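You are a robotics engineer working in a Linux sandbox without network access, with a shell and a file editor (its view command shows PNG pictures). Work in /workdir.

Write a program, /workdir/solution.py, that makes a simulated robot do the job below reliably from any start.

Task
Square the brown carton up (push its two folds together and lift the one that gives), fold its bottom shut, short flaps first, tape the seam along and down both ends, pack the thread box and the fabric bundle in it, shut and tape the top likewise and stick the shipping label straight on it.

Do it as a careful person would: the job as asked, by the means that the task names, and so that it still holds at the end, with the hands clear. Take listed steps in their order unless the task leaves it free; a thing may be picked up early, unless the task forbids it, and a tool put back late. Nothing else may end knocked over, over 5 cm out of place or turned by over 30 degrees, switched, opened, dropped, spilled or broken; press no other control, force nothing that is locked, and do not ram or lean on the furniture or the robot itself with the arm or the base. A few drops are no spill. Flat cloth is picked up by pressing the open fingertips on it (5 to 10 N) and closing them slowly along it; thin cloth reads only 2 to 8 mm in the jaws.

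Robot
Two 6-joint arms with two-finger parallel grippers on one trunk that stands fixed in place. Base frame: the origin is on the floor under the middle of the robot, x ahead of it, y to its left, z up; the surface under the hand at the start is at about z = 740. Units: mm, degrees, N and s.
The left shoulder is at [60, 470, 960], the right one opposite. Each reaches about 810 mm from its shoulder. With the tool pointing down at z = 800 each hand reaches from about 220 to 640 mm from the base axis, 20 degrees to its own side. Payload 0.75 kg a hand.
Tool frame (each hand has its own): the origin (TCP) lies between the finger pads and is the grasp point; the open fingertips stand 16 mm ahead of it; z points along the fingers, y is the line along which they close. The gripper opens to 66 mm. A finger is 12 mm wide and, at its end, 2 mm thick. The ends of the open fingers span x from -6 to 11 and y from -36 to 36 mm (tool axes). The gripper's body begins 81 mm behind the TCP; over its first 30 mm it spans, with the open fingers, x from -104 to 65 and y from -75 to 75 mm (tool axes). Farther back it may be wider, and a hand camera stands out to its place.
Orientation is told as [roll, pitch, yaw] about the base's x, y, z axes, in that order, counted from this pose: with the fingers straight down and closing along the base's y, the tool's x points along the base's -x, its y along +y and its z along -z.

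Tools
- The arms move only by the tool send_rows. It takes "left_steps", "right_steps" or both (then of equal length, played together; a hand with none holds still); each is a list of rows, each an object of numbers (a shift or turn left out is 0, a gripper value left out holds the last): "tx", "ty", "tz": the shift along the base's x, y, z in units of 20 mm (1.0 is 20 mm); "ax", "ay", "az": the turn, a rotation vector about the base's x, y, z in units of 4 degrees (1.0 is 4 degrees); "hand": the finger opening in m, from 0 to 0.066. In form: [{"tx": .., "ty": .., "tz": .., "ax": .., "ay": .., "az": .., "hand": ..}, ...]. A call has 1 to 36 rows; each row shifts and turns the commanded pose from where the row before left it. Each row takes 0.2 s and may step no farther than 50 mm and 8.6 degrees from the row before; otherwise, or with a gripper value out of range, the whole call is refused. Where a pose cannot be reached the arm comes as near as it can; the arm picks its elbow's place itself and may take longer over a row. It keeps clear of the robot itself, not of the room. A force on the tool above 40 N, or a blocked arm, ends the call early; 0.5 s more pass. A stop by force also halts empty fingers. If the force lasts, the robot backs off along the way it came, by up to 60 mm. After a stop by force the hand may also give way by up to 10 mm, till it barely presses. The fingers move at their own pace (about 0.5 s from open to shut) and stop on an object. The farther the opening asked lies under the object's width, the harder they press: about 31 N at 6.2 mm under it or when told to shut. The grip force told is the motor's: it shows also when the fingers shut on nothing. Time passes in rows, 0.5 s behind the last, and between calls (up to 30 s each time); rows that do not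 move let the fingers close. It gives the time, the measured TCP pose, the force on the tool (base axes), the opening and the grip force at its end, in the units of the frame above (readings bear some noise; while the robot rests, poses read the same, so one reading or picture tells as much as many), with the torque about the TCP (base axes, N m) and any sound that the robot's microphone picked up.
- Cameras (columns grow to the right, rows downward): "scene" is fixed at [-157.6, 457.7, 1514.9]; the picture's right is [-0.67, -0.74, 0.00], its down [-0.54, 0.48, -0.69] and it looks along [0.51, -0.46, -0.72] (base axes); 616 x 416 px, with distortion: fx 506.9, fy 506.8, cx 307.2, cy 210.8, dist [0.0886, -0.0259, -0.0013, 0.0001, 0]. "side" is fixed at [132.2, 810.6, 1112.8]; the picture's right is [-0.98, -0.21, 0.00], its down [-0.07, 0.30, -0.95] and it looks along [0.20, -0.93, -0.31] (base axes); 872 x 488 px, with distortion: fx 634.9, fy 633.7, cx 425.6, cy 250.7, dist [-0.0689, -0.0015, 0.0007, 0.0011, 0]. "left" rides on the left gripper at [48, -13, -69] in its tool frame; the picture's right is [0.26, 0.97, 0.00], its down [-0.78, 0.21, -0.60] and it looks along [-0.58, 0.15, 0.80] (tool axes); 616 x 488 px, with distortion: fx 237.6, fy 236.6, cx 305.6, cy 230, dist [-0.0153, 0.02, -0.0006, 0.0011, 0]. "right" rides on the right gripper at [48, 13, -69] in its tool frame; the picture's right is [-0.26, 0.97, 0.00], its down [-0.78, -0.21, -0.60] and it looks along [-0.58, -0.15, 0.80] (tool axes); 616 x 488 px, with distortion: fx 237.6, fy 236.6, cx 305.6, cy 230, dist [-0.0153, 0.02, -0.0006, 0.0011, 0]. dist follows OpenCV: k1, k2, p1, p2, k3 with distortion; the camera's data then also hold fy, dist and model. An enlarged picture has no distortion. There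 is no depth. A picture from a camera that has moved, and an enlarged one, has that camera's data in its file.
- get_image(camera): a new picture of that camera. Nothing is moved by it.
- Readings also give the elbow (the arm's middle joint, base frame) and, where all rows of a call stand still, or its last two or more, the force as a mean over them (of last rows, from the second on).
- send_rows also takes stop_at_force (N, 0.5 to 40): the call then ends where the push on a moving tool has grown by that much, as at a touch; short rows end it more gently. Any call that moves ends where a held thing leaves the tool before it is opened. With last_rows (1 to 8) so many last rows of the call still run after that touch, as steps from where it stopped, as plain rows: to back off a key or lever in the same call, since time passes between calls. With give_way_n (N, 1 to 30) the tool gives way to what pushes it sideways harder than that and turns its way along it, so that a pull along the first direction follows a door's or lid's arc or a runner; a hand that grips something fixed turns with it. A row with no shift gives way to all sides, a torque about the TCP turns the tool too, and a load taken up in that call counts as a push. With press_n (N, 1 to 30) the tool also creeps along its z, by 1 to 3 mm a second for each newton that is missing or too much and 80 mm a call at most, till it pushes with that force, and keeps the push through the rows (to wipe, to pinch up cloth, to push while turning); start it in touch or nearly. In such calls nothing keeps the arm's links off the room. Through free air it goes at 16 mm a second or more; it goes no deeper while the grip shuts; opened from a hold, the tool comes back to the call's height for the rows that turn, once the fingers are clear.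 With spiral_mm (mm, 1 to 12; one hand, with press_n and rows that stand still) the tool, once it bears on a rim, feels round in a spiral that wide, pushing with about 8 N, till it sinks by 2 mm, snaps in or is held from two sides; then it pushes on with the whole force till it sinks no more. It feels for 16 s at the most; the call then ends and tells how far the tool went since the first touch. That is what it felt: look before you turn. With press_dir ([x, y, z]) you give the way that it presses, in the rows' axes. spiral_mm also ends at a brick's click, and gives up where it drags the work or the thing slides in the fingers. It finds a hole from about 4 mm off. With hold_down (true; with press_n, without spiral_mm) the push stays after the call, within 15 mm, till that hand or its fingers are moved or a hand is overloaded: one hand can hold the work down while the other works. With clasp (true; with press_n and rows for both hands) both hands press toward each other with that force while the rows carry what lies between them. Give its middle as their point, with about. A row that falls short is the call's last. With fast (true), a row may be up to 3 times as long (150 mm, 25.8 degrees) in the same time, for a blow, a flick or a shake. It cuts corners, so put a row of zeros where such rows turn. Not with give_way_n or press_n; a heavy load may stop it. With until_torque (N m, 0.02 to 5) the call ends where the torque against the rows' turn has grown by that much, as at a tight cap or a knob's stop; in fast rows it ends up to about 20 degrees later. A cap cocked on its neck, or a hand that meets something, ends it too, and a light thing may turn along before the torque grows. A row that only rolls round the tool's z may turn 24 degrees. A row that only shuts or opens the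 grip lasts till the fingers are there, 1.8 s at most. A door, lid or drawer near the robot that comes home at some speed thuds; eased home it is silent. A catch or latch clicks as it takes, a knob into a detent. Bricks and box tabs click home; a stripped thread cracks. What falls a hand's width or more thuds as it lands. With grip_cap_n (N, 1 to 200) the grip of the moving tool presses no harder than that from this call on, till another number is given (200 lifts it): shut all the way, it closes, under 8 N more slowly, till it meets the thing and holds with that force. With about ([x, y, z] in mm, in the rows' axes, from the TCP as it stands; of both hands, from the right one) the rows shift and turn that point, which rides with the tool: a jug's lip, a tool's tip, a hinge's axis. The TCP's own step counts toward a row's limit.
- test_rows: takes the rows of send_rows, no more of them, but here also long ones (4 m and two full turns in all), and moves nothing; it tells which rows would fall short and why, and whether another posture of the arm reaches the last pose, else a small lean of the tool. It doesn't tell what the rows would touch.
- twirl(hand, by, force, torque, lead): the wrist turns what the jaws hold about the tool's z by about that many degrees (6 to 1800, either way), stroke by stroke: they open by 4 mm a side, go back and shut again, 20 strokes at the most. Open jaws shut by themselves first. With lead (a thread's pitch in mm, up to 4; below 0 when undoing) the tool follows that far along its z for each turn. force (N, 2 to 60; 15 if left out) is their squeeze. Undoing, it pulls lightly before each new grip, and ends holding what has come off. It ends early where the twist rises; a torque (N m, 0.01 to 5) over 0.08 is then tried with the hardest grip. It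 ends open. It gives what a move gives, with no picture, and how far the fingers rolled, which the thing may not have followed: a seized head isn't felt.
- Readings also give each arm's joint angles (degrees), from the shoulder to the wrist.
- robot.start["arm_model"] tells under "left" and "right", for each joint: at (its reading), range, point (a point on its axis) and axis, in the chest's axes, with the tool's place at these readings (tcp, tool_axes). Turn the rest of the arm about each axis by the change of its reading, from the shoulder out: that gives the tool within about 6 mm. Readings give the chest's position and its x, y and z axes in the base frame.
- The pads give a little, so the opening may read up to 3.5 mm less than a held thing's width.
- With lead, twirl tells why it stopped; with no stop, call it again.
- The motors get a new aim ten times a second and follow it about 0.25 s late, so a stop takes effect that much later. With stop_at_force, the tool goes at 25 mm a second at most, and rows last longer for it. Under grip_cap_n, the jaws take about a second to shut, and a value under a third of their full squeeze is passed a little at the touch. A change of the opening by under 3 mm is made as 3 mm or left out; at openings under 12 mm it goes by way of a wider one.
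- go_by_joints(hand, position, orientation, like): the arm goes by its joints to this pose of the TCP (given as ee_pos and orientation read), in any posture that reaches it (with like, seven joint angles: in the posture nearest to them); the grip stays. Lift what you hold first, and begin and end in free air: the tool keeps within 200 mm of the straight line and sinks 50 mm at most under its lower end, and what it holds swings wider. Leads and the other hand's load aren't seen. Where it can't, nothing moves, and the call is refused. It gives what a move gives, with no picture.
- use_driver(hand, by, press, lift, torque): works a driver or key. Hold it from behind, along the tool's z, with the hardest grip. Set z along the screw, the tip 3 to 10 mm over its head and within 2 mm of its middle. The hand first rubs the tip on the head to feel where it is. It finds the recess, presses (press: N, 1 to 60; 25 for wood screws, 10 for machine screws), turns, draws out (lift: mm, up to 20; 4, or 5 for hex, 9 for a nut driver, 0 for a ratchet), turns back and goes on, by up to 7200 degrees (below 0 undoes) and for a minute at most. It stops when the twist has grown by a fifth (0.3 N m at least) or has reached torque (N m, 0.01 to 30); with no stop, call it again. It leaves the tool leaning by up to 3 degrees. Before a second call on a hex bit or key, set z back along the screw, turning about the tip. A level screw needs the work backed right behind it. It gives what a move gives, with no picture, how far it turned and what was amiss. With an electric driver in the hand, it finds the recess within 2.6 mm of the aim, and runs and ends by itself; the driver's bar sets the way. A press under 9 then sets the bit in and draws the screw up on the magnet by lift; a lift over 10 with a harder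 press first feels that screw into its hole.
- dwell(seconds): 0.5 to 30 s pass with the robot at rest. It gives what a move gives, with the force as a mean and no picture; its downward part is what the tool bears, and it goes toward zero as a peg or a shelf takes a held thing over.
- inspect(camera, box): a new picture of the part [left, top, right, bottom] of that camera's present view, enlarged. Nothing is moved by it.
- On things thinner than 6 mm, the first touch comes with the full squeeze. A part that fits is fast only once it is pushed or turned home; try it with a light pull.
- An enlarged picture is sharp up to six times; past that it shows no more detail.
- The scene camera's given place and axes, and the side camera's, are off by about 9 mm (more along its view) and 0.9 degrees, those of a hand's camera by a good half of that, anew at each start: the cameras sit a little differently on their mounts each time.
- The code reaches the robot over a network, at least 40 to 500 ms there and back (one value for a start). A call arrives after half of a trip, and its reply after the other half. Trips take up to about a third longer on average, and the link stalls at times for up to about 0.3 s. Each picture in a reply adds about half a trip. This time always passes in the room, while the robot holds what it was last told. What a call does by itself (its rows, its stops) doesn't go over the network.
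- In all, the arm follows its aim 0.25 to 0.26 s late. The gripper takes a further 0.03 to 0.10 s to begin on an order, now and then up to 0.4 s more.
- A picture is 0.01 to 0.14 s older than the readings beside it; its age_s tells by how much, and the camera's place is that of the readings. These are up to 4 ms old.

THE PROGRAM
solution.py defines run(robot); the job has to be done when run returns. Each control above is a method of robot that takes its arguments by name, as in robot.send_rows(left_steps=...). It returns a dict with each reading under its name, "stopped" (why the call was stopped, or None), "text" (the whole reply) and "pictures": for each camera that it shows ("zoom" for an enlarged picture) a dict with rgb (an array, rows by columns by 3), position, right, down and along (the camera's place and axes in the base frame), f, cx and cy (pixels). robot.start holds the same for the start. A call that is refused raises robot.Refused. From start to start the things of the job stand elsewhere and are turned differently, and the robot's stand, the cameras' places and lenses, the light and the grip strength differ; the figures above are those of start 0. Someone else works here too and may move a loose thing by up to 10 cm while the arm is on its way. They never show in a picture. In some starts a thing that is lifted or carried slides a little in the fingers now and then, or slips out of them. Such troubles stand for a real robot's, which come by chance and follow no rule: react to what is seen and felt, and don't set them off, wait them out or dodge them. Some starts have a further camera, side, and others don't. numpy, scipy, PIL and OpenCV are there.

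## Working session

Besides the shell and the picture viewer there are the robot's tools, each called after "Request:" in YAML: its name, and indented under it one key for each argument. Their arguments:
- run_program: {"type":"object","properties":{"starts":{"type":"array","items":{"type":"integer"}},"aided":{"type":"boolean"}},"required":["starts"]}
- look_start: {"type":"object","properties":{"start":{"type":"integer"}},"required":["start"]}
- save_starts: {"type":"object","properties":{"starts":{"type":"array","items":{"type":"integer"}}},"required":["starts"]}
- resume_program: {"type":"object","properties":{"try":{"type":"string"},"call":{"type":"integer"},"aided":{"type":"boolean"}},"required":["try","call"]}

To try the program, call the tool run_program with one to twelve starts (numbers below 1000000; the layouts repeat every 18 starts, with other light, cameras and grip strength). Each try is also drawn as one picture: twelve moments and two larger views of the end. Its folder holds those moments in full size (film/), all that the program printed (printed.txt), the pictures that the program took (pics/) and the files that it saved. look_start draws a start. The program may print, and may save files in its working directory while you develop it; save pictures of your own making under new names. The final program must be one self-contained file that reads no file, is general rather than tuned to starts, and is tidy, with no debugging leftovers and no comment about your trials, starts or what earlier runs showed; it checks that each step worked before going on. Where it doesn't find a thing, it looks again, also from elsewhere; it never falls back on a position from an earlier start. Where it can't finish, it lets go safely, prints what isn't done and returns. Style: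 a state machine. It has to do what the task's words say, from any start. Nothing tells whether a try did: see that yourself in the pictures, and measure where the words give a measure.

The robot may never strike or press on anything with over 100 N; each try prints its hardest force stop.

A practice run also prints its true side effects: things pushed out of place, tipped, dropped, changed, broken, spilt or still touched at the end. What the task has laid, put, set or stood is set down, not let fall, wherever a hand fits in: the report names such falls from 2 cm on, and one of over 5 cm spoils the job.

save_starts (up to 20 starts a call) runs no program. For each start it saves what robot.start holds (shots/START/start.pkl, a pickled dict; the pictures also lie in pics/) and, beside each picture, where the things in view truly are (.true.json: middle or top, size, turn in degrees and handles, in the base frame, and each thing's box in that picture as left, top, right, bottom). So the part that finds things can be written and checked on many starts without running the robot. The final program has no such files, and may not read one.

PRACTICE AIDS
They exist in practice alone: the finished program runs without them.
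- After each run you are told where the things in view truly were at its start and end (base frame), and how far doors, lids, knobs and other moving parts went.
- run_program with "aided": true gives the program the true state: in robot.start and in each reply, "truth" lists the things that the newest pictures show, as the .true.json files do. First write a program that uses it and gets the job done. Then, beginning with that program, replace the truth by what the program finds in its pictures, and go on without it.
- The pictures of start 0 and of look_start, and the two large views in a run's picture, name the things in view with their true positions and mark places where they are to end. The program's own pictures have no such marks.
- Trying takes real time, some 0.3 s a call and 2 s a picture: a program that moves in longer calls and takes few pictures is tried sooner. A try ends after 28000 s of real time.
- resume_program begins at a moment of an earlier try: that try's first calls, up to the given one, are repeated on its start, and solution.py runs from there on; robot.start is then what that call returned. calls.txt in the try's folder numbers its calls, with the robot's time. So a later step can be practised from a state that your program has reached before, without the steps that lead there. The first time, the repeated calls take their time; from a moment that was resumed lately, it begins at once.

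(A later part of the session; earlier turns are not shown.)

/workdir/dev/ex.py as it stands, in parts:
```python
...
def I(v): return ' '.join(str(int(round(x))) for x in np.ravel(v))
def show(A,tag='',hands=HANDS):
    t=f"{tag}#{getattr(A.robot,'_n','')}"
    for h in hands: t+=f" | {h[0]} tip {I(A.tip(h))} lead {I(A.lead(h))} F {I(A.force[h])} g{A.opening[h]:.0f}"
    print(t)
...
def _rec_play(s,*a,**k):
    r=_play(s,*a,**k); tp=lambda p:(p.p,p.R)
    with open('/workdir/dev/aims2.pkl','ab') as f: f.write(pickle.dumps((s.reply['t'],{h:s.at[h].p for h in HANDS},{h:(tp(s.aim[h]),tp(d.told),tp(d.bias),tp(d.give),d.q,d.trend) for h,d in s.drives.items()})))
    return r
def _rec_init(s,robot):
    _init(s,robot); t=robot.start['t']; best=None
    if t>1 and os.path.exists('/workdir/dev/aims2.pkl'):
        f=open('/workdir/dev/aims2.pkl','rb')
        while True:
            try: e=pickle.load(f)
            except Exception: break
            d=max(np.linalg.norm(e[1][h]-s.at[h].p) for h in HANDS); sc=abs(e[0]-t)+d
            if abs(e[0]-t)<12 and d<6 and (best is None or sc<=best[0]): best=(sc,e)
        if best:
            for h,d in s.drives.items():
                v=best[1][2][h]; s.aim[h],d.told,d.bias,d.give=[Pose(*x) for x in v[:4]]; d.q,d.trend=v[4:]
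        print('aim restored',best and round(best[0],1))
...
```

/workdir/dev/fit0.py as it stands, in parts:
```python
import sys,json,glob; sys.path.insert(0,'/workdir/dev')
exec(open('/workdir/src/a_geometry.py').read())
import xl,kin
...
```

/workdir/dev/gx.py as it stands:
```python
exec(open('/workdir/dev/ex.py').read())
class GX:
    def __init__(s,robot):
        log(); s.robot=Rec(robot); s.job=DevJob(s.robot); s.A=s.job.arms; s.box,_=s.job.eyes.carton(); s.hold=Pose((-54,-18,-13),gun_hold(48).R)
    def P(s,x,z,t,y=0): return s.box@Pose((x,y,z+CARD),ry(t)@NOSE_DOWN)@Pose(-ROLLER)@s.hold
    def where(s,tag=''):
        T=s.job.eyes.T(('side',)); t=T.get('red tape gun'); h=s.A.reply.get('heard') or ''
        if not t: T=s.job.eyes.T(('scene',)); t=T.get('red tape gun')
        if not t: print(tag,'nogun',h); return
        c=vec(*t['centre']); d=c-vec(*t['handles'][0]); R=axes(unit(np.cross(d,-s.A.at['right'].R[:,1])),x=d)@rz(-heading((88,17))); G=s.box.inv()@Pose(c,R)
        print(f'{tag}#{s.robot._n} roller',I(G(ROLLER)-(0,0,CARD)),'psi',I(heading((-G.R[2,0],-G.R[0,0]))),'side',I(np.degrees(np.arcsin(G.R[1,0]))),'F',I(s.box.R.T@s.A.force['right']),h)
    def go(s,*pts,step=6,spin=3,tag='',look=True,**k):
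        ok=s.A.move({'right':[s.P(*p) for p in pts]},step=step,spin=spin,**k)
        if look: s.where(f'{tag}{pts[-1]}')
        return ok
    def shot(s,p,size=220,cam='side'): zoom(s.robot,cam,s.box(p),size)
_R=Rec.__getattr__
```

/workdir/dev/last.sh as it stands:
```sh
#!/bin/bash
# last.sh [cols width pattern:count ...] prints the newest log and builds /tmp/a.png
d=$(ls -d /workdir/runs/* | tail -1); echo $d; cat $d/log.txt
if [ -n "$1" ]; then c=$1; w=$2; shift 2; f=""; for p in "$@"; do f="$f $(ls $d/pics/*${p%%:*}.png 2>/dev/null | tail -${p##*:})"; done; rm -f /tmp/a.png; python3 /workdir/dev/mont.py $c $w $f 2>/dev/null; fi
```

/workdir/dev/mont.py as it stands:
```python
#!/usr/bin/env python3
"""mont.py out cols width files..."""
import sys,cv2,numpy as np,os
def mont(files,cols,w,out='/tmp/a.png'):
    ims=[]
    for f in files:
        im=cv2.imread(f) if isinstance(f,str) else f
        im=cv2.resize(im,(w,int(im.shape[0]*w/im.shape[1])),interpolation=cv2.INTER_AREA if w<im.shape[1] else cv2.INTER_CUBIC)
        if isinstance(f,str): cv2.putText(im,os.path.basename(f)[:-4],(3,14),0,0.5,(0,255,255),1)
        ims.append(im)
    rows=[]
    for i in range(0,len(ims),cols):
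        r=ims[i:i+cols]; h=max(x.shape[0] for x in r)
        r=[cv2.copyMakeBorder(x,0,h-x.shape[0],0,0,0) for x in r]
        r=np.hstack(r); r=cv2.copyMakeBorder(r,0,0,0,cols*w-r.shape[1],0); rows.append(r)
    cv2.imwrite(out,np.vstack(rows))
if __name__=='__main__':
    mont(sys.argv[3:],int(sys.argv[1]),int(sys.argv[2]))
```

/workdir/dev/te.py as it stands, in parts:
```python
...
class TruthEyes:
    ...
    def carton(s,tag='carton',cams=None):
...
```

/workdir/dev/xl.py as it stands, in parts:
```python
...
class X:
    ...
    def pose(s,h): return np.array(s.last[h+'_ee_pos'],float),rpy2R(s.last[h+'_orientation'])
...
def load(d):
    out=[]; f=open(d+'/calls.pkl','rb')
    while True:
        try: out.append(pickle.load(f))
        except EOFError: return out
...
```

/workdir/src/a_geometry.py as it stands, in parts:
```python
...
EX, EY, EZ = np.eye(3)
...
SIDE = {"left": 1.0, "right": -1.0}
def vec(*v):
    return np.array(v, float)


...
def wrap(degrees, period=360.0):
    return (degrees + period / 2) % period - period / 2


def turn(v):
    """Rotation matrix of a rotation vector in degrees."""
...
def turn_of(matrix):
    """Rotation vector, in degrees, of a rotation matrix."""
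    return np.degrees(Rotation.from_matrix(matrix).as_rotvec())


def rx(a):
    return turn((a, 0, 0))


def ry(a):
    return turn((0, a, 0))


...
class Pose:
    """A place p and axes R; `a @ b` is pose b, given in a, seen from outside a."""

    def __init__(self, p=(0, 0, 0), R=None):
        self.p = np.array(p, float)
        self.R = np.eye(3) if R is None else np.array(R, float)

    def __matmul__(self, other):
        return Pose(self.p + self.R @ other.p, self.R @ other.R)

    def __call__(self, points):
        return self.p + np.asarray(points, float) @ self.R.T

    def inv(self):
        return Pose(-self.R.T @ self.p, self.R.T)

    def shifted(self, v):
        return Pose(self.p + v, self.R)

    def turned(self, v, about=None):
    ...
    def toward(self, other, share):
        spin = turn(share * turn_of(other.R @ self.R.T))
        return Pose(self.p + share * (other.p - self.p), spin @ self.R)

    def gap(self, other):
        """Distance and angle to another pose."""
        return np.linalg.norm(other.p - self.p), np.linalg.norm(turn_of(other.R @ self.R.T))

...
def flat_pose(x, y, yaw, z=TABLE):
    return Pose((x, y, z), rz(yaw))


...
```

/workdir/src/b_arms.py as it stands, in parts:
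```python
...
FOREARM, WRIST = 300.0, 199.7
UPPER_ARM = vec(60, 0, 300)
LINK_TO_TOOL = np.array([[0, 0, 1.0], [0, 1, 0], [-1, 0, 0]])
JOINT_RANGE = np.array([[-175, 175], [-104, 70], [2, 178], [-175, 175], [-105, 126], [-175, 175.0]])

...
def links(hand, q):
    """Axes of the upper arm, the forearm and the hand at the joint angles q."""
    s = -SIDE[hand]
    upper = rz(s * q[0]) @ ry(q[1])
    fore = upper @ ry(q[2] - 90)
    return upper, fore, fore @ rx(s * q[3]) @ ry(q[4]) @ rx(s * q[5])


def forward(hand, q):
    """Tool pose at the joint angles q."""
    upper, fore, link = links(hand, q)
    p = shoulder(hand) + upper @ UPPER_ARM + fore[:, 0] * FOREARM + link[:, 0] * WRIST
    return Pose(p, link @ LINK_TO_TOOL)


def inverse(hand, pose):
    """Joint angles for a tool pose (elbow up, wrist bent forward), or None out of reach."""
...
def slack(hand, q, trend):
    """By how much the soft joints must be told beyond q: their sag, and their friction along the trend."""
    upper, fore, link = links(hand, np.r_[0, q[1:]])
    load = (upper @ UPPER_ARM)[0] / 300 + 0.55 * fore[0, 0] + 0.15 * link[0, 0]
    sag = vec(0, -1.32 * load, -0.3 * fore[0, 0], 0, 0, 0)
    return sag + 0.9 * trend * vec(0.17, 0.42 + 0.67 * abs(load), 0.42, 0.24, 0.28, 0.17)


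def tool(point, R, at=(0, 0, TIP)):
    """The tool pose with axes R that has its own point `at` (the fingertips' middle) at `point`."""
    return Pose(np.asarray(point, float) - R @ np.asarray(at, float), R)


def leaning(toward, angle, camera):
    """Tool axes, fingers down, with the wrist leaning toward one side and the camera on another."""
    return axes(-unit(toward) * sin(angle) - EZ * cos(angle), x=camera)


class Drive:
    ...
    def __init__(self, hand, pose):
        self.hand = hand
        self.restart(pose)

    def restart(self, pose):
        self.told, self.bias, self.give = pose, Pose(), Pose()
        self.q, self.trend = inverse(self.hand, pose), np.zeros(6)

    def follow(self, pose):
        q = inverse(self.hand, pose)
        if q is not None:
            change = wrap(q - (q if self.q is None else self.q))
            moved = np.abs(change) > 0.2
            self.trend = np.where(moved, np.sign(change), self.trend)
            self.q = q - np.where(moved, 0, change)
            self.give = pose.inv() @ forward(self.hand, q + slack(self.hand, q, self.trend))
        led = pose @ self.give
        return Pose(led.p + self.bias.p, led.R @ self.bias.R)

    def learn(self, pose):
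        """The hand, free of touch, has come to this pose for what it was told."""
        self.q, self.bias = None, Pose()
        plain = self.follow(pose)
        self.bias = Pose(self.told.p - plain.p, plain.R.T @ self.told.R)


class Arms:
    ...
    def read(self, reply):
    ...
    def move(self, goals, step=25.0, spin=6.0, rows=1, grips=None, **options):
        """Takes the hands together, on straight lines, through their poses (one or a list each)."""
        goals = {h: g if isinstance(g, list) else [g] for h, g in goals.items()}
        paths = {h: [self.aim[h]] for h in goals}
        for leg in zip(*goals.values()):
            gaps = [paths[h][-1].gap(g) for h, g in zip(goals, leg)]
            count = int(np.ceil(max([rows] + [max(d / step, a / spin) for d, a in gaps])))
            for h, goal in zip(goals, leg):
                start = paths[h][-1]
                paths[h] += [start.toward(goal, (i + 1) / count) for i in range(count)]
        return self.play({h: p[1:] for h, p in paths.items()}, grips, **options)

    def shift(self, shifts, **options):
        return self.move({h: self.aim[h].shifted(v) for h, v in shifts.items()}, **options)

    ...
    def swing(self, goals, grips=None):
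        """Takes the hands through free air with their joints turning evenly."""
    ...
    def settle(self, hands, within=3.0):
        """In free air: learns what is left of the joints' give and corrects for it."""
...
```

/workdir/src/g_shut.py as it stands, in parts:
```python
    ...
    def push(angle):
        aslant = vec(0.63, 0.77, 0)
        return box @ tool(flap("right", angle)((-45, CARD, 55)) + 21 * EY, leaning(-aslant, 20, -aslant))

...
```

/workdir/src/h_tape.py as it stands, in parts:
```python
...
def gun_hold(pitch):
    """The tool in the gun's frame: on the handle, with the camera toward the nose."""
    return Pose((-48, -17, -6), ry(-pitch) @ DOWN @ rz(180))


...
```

```bash
cd /workdir; cat > /tmp/k4.py <<'E'
exec(open('/workdir/dev/ex.py').read())
np.set_printoptions(precision=2)
def jac(h,q):
    P=forward(h,q); J=np.zeros((6,6))
    for i in range(6):
        d=np.zeros(6); d[i]=0.01; Q=forward(h,q+d); J[:3,i]=(Q.p-P.p)/1000/np.radians(.01); J[3:,i]=turn_of(Q.R@P.R.T)/.01
    return J
hold=Pose((-54,-18,-13),gun_hold(48).R); box=flat_pose(420,-36,-25,920)
for K in(vec(145,210,430,50,60,25),vec(145,210,430,44,41,23)):
 for a in[(120,-45,0),(95,12,-15),(-120,-30,-45)]:
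    G=box@Pose((a[0],0,a[1]),ry(a[2])@NOSE_DOWN)@Pose(-ROLLER); P=G@hold; q=inverse('right',P); J=jac('right',q); r=(G(ROLLER)-P.p)/1000
    Jp=box.R.T@(J[:3]+np.cross(J[3:].T,r).T); print(a,(Jp@np.diag(1/K)@Jp.T*1000).round(1).tolist())
# joint errors in contact
E=[]; f=open('/workdir/dev/aims2.pkl','rb')
while True:
    try: E.append(pickle.load(f))
    except Exception: break
for r in('048',):
  for i,(n,kw,o) in enumerate(xl.load(f'/workdir/runs/{r}_start0')):
    if n!='send_rows' or 'right_steps' not in kw: continue
    for e in E[::-1]:
        if e[0]==o['t'] and np.allclose(e[1]['right'],o['right_ee_pos']):
            T=Pose(*e[2]['right'][1]); T=Pose(T.p+(-.5,.5,6.5),T.R@turn((-.8,-.6,-.4))); at=Pose(o['right_ee_pos'],Rotation.from_euler('xyz',o['right_orientation'],degrees=True).as_matrix()@DOWN)
            q=inverse('right',at); G=at@hold.inv(); rr=(G(ROLLER)-at.p)/1000; J=jac('right',q); Jp=box.R.T@(J[:3]+np.cross(J[3:].T,rr).T)
            print(i,I(box.inv()(G(ROLLER))),wrap(inverse('right',T)-q)-slack('right',q,np.zeros(6)),'Jx',Jp[0],'Jz',Jp[2],o.get('heard') or ''); break
E
python3 /tmp/k4.py | cut -c1-190
```

```text
(120, -45, 0) [[5.4, -1.2, -0.1], [-1.2, 2.7, 1.2], [-0.1, 1.2, 2.3]]
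(95, 12, -15) [[5.4, -1.2, 0.6], [-1.2, 2.6, 1.0], [0.6, 1.0, 2.4]]
(-120, -30, -45) [[4.2, -0.6, 1.4], [-0.6, 2.1, 0.9], [1.4, 0.9, 2.9]]
(120, -45, 0) [[6.1, -0.9, -0.1], [-0.9, 3.4, 1.4], [-0.1, 1.4, 2.4]]
(95, 12, -15) [[5.9, -1.0, 0.7], [-1.0, 3.4, 1.3], [0.7, 1.3, 2.6]]
(-120, -30, -45) [[4.7, -1.0, 1.6], [-1.0, 2.8, 0.9], [1.6, 0.9, 3.1]]
4 143 -1 -45 [ 0.23 -2.06  0.31  0.21 -0.57 -0.04] Jx [-0.54 -0.05 -0.17 -0.3  -0.21 -0.14] Jz [ 0.   -0.61 -0.37  0.1  -0.08  0.02] 
5 122 -2 -44 [ 0.48 -2.09  0.63  0.51 -0.46  0.23] Jx [-0.54 -0.05 -0.17 -0.3  -0.21 -0.14] Jz [-0.   -0.6  -0.38  0.09 -0.08  0.02] 
7 121 -3 -45 [ 0.62 -2.08  0.58  0.79 -0.21  0.52] Jx [-0.54 -0.05 -0.17 -0.3  -0.21 -0.14] Jz [ 0.   -0.6  -0.38  0.09 -0.08  0.02] 
9 120 -4 -44 [ 0.77 -2.16  0.87  0.93 -0.45  0.78] Jx [-0.54 -0.05 -0.17 -0.3  -0.21 -0.14] Jz [ 0.   -0.6  -0.38  0.09 -0.08  0.02] 
11 118 -5 -44 [ 0.89 -2.03  0.7   1.08 -0.29  0.95] Jx [-0.54 -0.05 -0.17 -0.3  -0.21 -0.14] Jz [ 0.   -0.59 -0.38  0.08 -0.08  0.02] 
13 117 -7 -25 [ 1.03 -1.53 -0.25  0.88 -0.09  1.83] Jx [-0.54 -0.04 -0.16 -0.3  -0.2  -0.14] Jz [ 0.   -0.59 -0.38  0.08 -0.09  0.02] 
15 115 -7 -11 [ 0.97  0.77 -0.47  0.78 -0.12  1.99] Jx [-0.54 -0.03 -0.15 -0.31 -0.19 -0.14] Jz [ 0.   -0.59 -0.38  0.08 -0.09  0.02] 
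19 102 0 11 [ 0.32 -1.95  0.64 -0.25 -0.81  0.02] Jx [-0.55 -0.01 -0.12 -0.33 -0.16 -0.14] Jz [-0.   -0.6  -0.41  0.03 -0.12 -0.  ] 
21 102 2 11 [ 0.4  -0.88  1.21 -0.38 -0.93  0.23] Jx [-0.55 -0.01 -0.12 -0.32 -0.16 -0.14] Jz [-0.   -0.6  -0.43  0.02 -0.13 -0.01] rip
23 8 2 11 [ 0.54 -0.44  0.54 -0.53 -0.36  1.52] Jx [-0.55 -0.01 -0.06 -0.34 -0.06 -0.14] Jz [-0.   -0.57 -0.44 -0.03 -0.14 -0.02] rip, rip
30 -92 0 9 [ 0.33  1.57 -0.88  0.28  0.44  1.17] Jx [-0.55  0.01  0.09 -0.28  0.16 -0.13] Jz [-0.   -0.51 -0.37 -0.2  -0.04 -0.07] rip, rip, rip
32 -126 -3 9 [ 0.29  1.3  -1.32 -1.27  0.75 -0.31] Jx [-0.54  0.01  0.12 -0.23  0.18 -0.12] Jz [-0.   -0.48 -0.32 -0.25  0.   -0.08] 
34 -127 -2 -14 [ 0.16  1.13 -0.08 -1.16  0.06 -0.44] Jx [-0.54  0.02  0.13 -0.22  0.2  -0.12] Jz [ 0.   -0.48 -0.32 -0.25  0.02 -0.08] 
38 -120 -1 -21 [-0.51 -1.23 -0.24 -1.41  0.36 -1.13] Jx [-0.54  0.02  0.13 -0.22  0.2  -0.12] Jz [ 0.   -0.49 -0.32 -0.24  0.02 -0.08] 
40 -115 0 -24 [-0.73 -1.28 -0.14 -1.57  0.43 -1.47] Jx [-0.55  0.03  0.13 -0.22  0.2  -0.12] Jz [ 0.   -0.49 -0.33 -0.24  0.02 -0.08] 
42 -116 11 -31 [-1.42  2.24  0.65  0.6   0.59 -0.83] Jx [-0.56  0.03  0.14 -0.2   0.22 -0.12] Jz [-0.   -0.5  -0.34 -0.25  0.03 -0.08] snap, rip, snap
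48 -124 -4 -53 [ 0.13  1.08 -1.16 -0.45  0.46 -0.93] Jx [-0.54  0.04  0.15 -0.2   0.21 -0.12] Jz [ 0.   -0.48 -0.31 -0.24  0.05 -0.08] 
52 -173 -4 -33 [ 0.13  1.14 -1.28 -0.39  0.38 -1.35] Jx [-0.54  0.04  0.16 -0.21  0.2  -0.12] Jz [-0.   -0.48 -0.29 -0.25  0.03 -0.08] 
53 -174 -122 68 [ 0.29 -1.31  0.4  -0.92  0.17 -0.8 ] Jx [-0.42 -0.02  0.17 -0.21  0.19 -0.12] Jz [ 0.   -0.35 -0.26 -0.24  0.02 -0.08] 
```

```bash
cd /workdir
python3 - <<'E'
s=open('src/a_geometry.py').read()
s=s.replace('''    """A place p and axes R; `a @ b` is pose b, given in a, seen from outside a."""

    def __init__(self, p=(0, 0, 0), R=None):
        self.p = np.array(p, float)
        self.R = np.eye(3) if R is None else np.array(R, float)
''','''    """A place p and axes R; `a @ b` is pose b, given in a, seen from outside a.

    A hand's pose may also hold the push that it is to give there: a force and its moment about p.
    """

    def __init__(self, p=(0, 0, 0), R=None, push=(0, 0, 0, 0, 0, 0)):
        self.p = np.array(p, float)
        self.R = np.eye(3) if R is None else np.array(R, float)
        self.push = np.array(push, float)
''')
s=s.replace("return Pose(self.p + v, self.R)\n","""return Pose(self.p + v, self.R, self.push)

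    def pushing(self, force, point=None):
        lever = np.zeros(3) if point is None else point - self.p
        return Pose(self.p, self.R, np.r_[force, np.cross(lever, force)])
""")
s=s.replace("return Pose(self.p + share * (other.p - self.p), spin @ self.R)","return Pose(self.p + share * (other.p - self.p), spin @ self.R, self.push + share * (other.push - self.push))")
open('src/a_geometry.py','w').write(s)
s=open('src/b_arms.py').read()
s=s.replace("JOINT_RANGE =","STIFFNESS = vec(145, 210, 430, 55, 60, 22)  # N m per radian\nJOINT_RANGE =")
s=s.replace('''def tool(point''','''def strain(hand, q, push):
    """By how much the joints must be told beyond q for the tool to give a push."""
    s = -SIDE[hand]
    upper, fore, link = links(hand, q)
    from_wrist = WRIST * link[:, 0]
    from_elbow = from_wrist + FOREARM * fore[:, 0]
    levers = [from_elbow + upper @ UPPER_ARM] * 2 + [from_elbow] + [from_wrist] * 3
    hinges = [s * EZ, upper[:, 1], upper[:, 1], s * fore[:, 0], (fore @ rx(s * q[3]))[:, 1], s * link[:, 0]]
    torques = np.sum(hinges * (np.cross(levers, push[:3]) + push[3:]), axis=1) / 1000
    return np.degrees(torques / STIFFNESS)


def tool(point''')
s=s.replace("""            self.give = pose.inv() @ forward(self.hand, q + slack(self.hand, q, self.trend))""",
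"""            push = pose.push + pose.pushing(self.weight * EZ, pose(self.weight_at)).push
            told = q + slack(self.hand, q, self.trend) + strain(self.hand, q, push)
            self.give = pose.inv() @ forward(self.hand, told)""")
s=s.replace("""        self.hand = hand
        self.restart(pose)""","""        self.hand = hand
        self.weight, self.weight_at = 0.0, np.zeros(3)
        self.restart(pose)""")
s=s.replace("""            gaps = [paths[h][-1].gap(g) for h, g in zip(goals, leg)]
            count = int(np.ceil(max([rows] + [max(d / step, a / spin) for d, a in gaps])))""",
"""            count = rows
            for h, goal in zip(goals, leg):
                distance, angle = paths[h][-1].gap(goal)
                harder = np.linalg.norm((goal.push - paths[h][-1].push)[:3])
                count = max(count, int(np.ceil(max(distance / step, angle / spin, harder / 2.5))))""")
open('src/b_arms.py','w').write(s)
s=open('dev/ex.py').read()
s=s.replace("tp=lambda p:(p.p,p.R)","tp=lambda p:(p.p,p.R,p.push)").replace("d.q,d.trend) for","d.q,d.trend,d.weight,d.weight_at) for").replace("d.q,d.trend=v[4:]","d.q,d.trend=v[4:6]\n                if len(v)>6: d.weight,d.weight_at=v[6:8]")
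open('dev/ex.py','w').write(s)
s=open('dev/gx.py').read()
s=s.replace("    def P(s,x,z,t,y=0): return s.box@Pose((x,y,z+CARD),ry(t)@NOSE_DOWN)@Pose(-ROLLER)@s.hold","    def P(s,x,z,t,y=0,fx=0,fz=0): return (s.box@Pose((x,y,z+CARD),ry(t)@NOSE_DOWN)@Pose(-ROLLER)@s.hold).pushing(s.box.R@(fx,0,fz),s.box((x,y,z+CARD)))")
s=s.replace("print(f'{tag}#{s.robot._n} roller'","print(f'{tag}#{s.robot._n} read',I(s.box.inv()((s.A.at['right']@s.hold.inv())(ROLLER))-(0,0,CARD)),'roller'")
open('dev/gx.py','w').write(s)
E
cat > solution.py <<'E'
exec(open('/workdir/dev/gx.py').read())
def run(robot):
    g=GX(robot); A=arms=g.A; box=g.box
    d=A.drives['right']; d.weight,d.weight_at=4.,g.hold.inv()((20,0,0)); d.learn(A.at['right']); A.aim['right']=A.at['right']
    A.shift({'left':(0,0,-10)},step=5); show(A,'',['left'])
    g.go((135,-24,0),look=False); A.settle(['right'])
    for f in(4,6,8,10):
        g.go((120.5,-24,0,0,-f),step=5)
        if 'rip' in A.sounds: break
    g.job.eyes.carton(); g.go((120.5,-10,0,0,-f-1),step=4); g.job.eyes.carton()
    g.go((121,-8,0),(120,8,-8),(100,14,-12),step=5); g.go((98,12,-15,0,0,-10),step=5)
    g.go((0,12,-15,0,-3,-10),step=10)
    side = box @ tool((0, 56, CARD), leaning(EY, 50, EY))
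    arms.shift({"left": box.R @ (-30, 20, 55)}, step=12)
    arms.swing({"left": Pose(box((-80, 130, 80)), arms.aim["left"].toward(side, 0.5).R)})
    arms.swing({"left": side.shifted(box.R @ (0, 25, 45))})
    arms.move({"left": side.shifted(20 * EZ)}); arms.settle(["left"]); arms.move({"left": side.pushing(-18 * EZ)}, step=8); show(A,'',['left'])
    g.go((-98,12,-35,0,-3,-10),step=8); g.go((-104,14,-40),(-122,8,-45),(-124,-16,-45),step=5)
    n=len(A.sounds)
    for f in(4,7,9): g.go((-120.5,-18,-45,0,f),step=5)
    g.go((-120.5,-35,-45,0,9,-2),step=5); g.go((-120.5,-55,-45,0,9,-2),step=5); g.shot((-110,0,-20),160); g.job.eyes.carton()
    for p in[(-123,-55,-45),(-126,-65,-40),(-130,-75,-40),(-134,-85,-40),(-150,-80,-15)]:
        if 'snap' in A.sounds[n:]: break
        g.go(p,step=5)
    g.shot((-110,0,-20),160)
    A.shift({'right':box.R@(-50,0,20)},step=10); A.shift({'right':box.R@(0,-120,100)},step=15); g.shot((0,0,-20),350); g.shot((0,0,-20),330,'scene')
    A.move({'left':side.shifted((0,0,60))}); P=box@tool((150,90,10),leaning((0.3,1,0),55,(0,0,-1))); A.swing({'left':P.shifted((0,0,40))}); robot.get_image(camera='left')
E
```

```text
(no output)
```

Request:
resume_program:
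  try: "045_start0"
  call: 146
  aided: true

```text
start 0: the program ran to its end; ended at 276 s after 70 calls; force stops 1, the hardest at 40 N; side effects: mo gun is still touched; picture: runs/052_start0/film.png
truly, at the start (base frame, mm): brown carton middle [345.0, 10.0, 742.0], turned -90.0 degrees; thread box middle [261.0, 295.0, 762.0], turned -78.0 degrees; brown carton inside top [300.0, 10.0, 818.0], turned -90.0 degrees; fabric bundle middle [465.0, -490.0, 759.0], turned 2.0 degrees; shipping label middle [485.0, 275.0, 815.0], turned -90.0 degrees; label feeder middle [511.0, 275.0, 777.0], turned -90.0 degrees; brown carton back wall middle [345.0, -140.0, 751.0], turned to 178.0 degrees (shut 90.0, open 0.0); brown carton back bottom flap middle [256.0, -140.0, 751.0], turned to 0.0 degrees (shut 90.0, open 0.0); brown carton back top flap middle [434.0, -140.0, 751.0], turned to 0.0 degrees (shut 90.0, open 0.0); brown carton left top flap middle [430.0, 40.0, 748.0], turned to 0.0 degrees (shut 90.0, open 0.0); brown carton front bottom flap middle [256.0, 10.0, 742.0], turned to 0.0 degrees (shut 90.0, open 0.0); brown carton left wall middle [345.0, 40.0, 748.0], turned to 2.0 degrees (shut 90.0, open 0.0); brown carton front top flap middle [434.0, 10.0, 742.0], turned to 0.0 degrees (shut 90.0, open 0.0); brown carton left bottom flap middle [260.0, 40.0, 748.0], turned to 0.0 degrees (shut 90.0, open 0.0); red tape gun middle [374.0, -366.0, 769.0], turned 10.0 degrees; leaflet middle [704.0, -65.0, 873.0], turned -90.0 degrees
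truly, at the end (base frame, mm): brown carton middle [260.0, -20.0, 866.0], turned -38.0 degrees; thread box middle [261.0, 295.0, 762.0], turned -78.0 degrees; brown carton inside top [307.0, 40.0, 911.0], turned -38.0 degrees; fabric bundle middle [465.0, -490.0, 759.0], turned 2.0 degrees; shipping label middle [485.0, 275.0, 815.0], turned -90.0 degrees; red tape gun middle [203.0, -66.0, 1136.0], turned -16.0 degrees; brown carton right bottom flap middle [358.0, -2.0, 916.0], turned to 85.3 degrees (shut 90.0, open 0.0); brown carton right wall middle [389.0, -24.0, 866.0], turned to 92.4 degrees (shut 90.0, open 0.0); brown carton back bottom flap middle [331.0, 81.0, 940.0], turned to 52.7 degrees (shut 90.0, open 0.0); brown carton back wall middle [350.0, 105.0, 866.0], turned to 87.6 degrees (shut 90.0, open 0.0); brown carton right top flap middle [389.0, -24.0, 782.0], turned to 0.0 degrees (shut 90.0, open 0.0); brown carton front bottom flap middle [257.0, -24.0, 955.0], turned to -6.6 degrees (shut 90.0, open 0.0); brown carton left bottom flap middle [252.0, 86.0, 914.0], turned to 88.8 degrees (shut 90.0, open 0.0); brown carton back top flap middle [350.0, 105.0, 778.0], turned to -1.1 degrees (shut 90.0, open 0.0); leaflet middle [704.0, -65.0, 873.0], turned -90.0 degrees; brown carton left wall middle [221.0, 108.0, 866.0], turned to 92.4 degrees (shut 90.0, open 0.0)
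truly, parts that move: brown carton back wall turns from 90 (shut) to 0 (open) degrees: 178 at the start, 87.6 to 178 on the way, 87.6 at the end; brown carton back bottom flap turns from 90 (shut) to 0 (open) degrees: 0 at the start, 0 to 90.3 on the way, 52.7 at the end; brown carton back top flap turns from 90 (shut) to 0 (open) degrees: 0 at the start, -13.9 to 2.9 on the way, -1.1 at the end; brown carton left top flap turns from 90 (shut) to 0 (open) degrees: 0 at the start, 0 to 0 on the way, -0 at the end; brown carton front bottom flap turns from 90 (shut) to 0 (open) degrees: 0 at the start, -39.7 to 90.2 on the way, -6.6 at the end; brown carton left wall turns from 90 (shut) to 0 (open) degrees: 2 at the start, 2 to 92.4 on the way, 92.4 at the end; brown carton front top flap turns from 90 (shut) to 0 (open) degrees: 0 at the start, 0 to 14.8 on the way, 1.7 at the end; brown carton left bottom flap turns from 90 (shut) to 0 (open) degrees: 0 at the start, 0 to 90.1 on the way, 88.8 at the end
```

```bash
/workdir/dev/last.sh 3 560 zoom:4 left:1 | grep -v '!!.*heard'
```

```text
/workdir/runs/052_start0
aim restored 1.3
   T carton 420 -36 916 yaw -25 tilt 0 far=90 left=89 near=90 right=90 wall 87
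#3 | l tip 356 -14 919 lead -3 2 -18 F 0 0 14 g66
  !! 5 ['stopped in row 3 (right hand): the force on the tool passed its limit at 40 N (the reading']
(120.5, -24, 0, 0, -4)#6 read 121 -4 -51 roller 120 -5 -48 psi 2 side -3 F -13 -16 -13 
(120.5, -24, 0, 0, -6)#8 read 111 11 1 roller 110 10 1 psi 0 side 1 F 21 26 8 
(120.5, -24, 0, 0, -8)#10 read 102 12 3 roller 102 11 3 psi 1 side 2 F 5 3 -7 
(120.5, -24, 0, 0, -10)#12 read 97 13 3 roller 100 11 3 psi 0 side 1 F 23 26 7 
   T carton 408 -22 924 yaw -20 tilt 4 far=90 left=88 near=90 right=86 wall 87
(120.5, -10, 0, 0, -11)#16 read 78 15 23 roller 81 13 22 psi 2 side 2 F -12 -21 -16 rip
   T carton 402 -18 916 yaw -19 tilt 0 far=90 left=83 near=89 right=79 wall 87
(100, 14, -12)#20 read 106 10 42 roller 106 10 41 psi -13 side 2 F 11 21 5 
(98, 12, -15, 0, 0, -10)#22 read 98 0 14 roller 99 -2 13 psi -15 side -1 F 11 24 7 
(0, 12, -15, 0, -3, -10)#24 read 3 -2 18 roller 6 -2 18 psi -16 side -1 F 8 21 6 
#31 | l tip 446 14 924 lead -2 1 -4 F 7 -4 31 g66
(-98, 12, -35, 0, -3, -10)#33 read -121 1 15 roller -118 -5 12 psi -32 side -1 F 4 -10 -8 
(-124, -16, -45)#35 read -115 17 36 roller -111 14 34 psi -49 side 4 F -2 9 8 
(-120.5, -18, -45, 0, 4)#37 read -102 13 33 roller -96 10 32 psi -50 side 2 F -2 8 5 
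(-120.5, -18, -45, 0, 7)#39 read -91 10 32 roller -86 8 31 psi -50 side 2 F -3 9 4 
(-120.5, -18, -45, 0, 9)#41 read -82 7 33 roller -78 2 31 psi -51 side 1 F -1 7 3 
(-120.5, -35, -45, 0, 9, -2)#43 read -77 7 25 roller -73 4 23 psi -52 side 1 F -2 9 8 
(-120.5, -55, -45, 0, 9, -2)#45 read -76 5 5 roller -65 0 9 psi -55 side 0 F -3 2 8 
   T carton 302 38 916 yaw -38 tilt 0 far=90 left=90 near=90 right=39 wall 92
(-123, -55, -45)#51 read -105 9 -2 roller -87 5 9 psi -55 side 2 F 7 -14 0 
(-126, -65, -40)#53 read -110 15 -4 roller -88 8 8 psi -51 side 3 F -7 11 8 
(-130, -75, -40)#55 read -112 19 -7 roller -87 14 9 psi -54 side 4 F -2 5 14 
(-134, -85, -40)#57 read -114 21 -13 roller -82 10 9 psi -57 side 2 F -4 7 15 
(-150, -80, -15)#59 read -120 23 -1 roller -76 9 9 psi -33 side 4 F 0 -1 12 
  !! 69 ['left hand ourow 2 (row 2: the arm is stretched; short by 11.0 mm and 1.0 degrees)']
```

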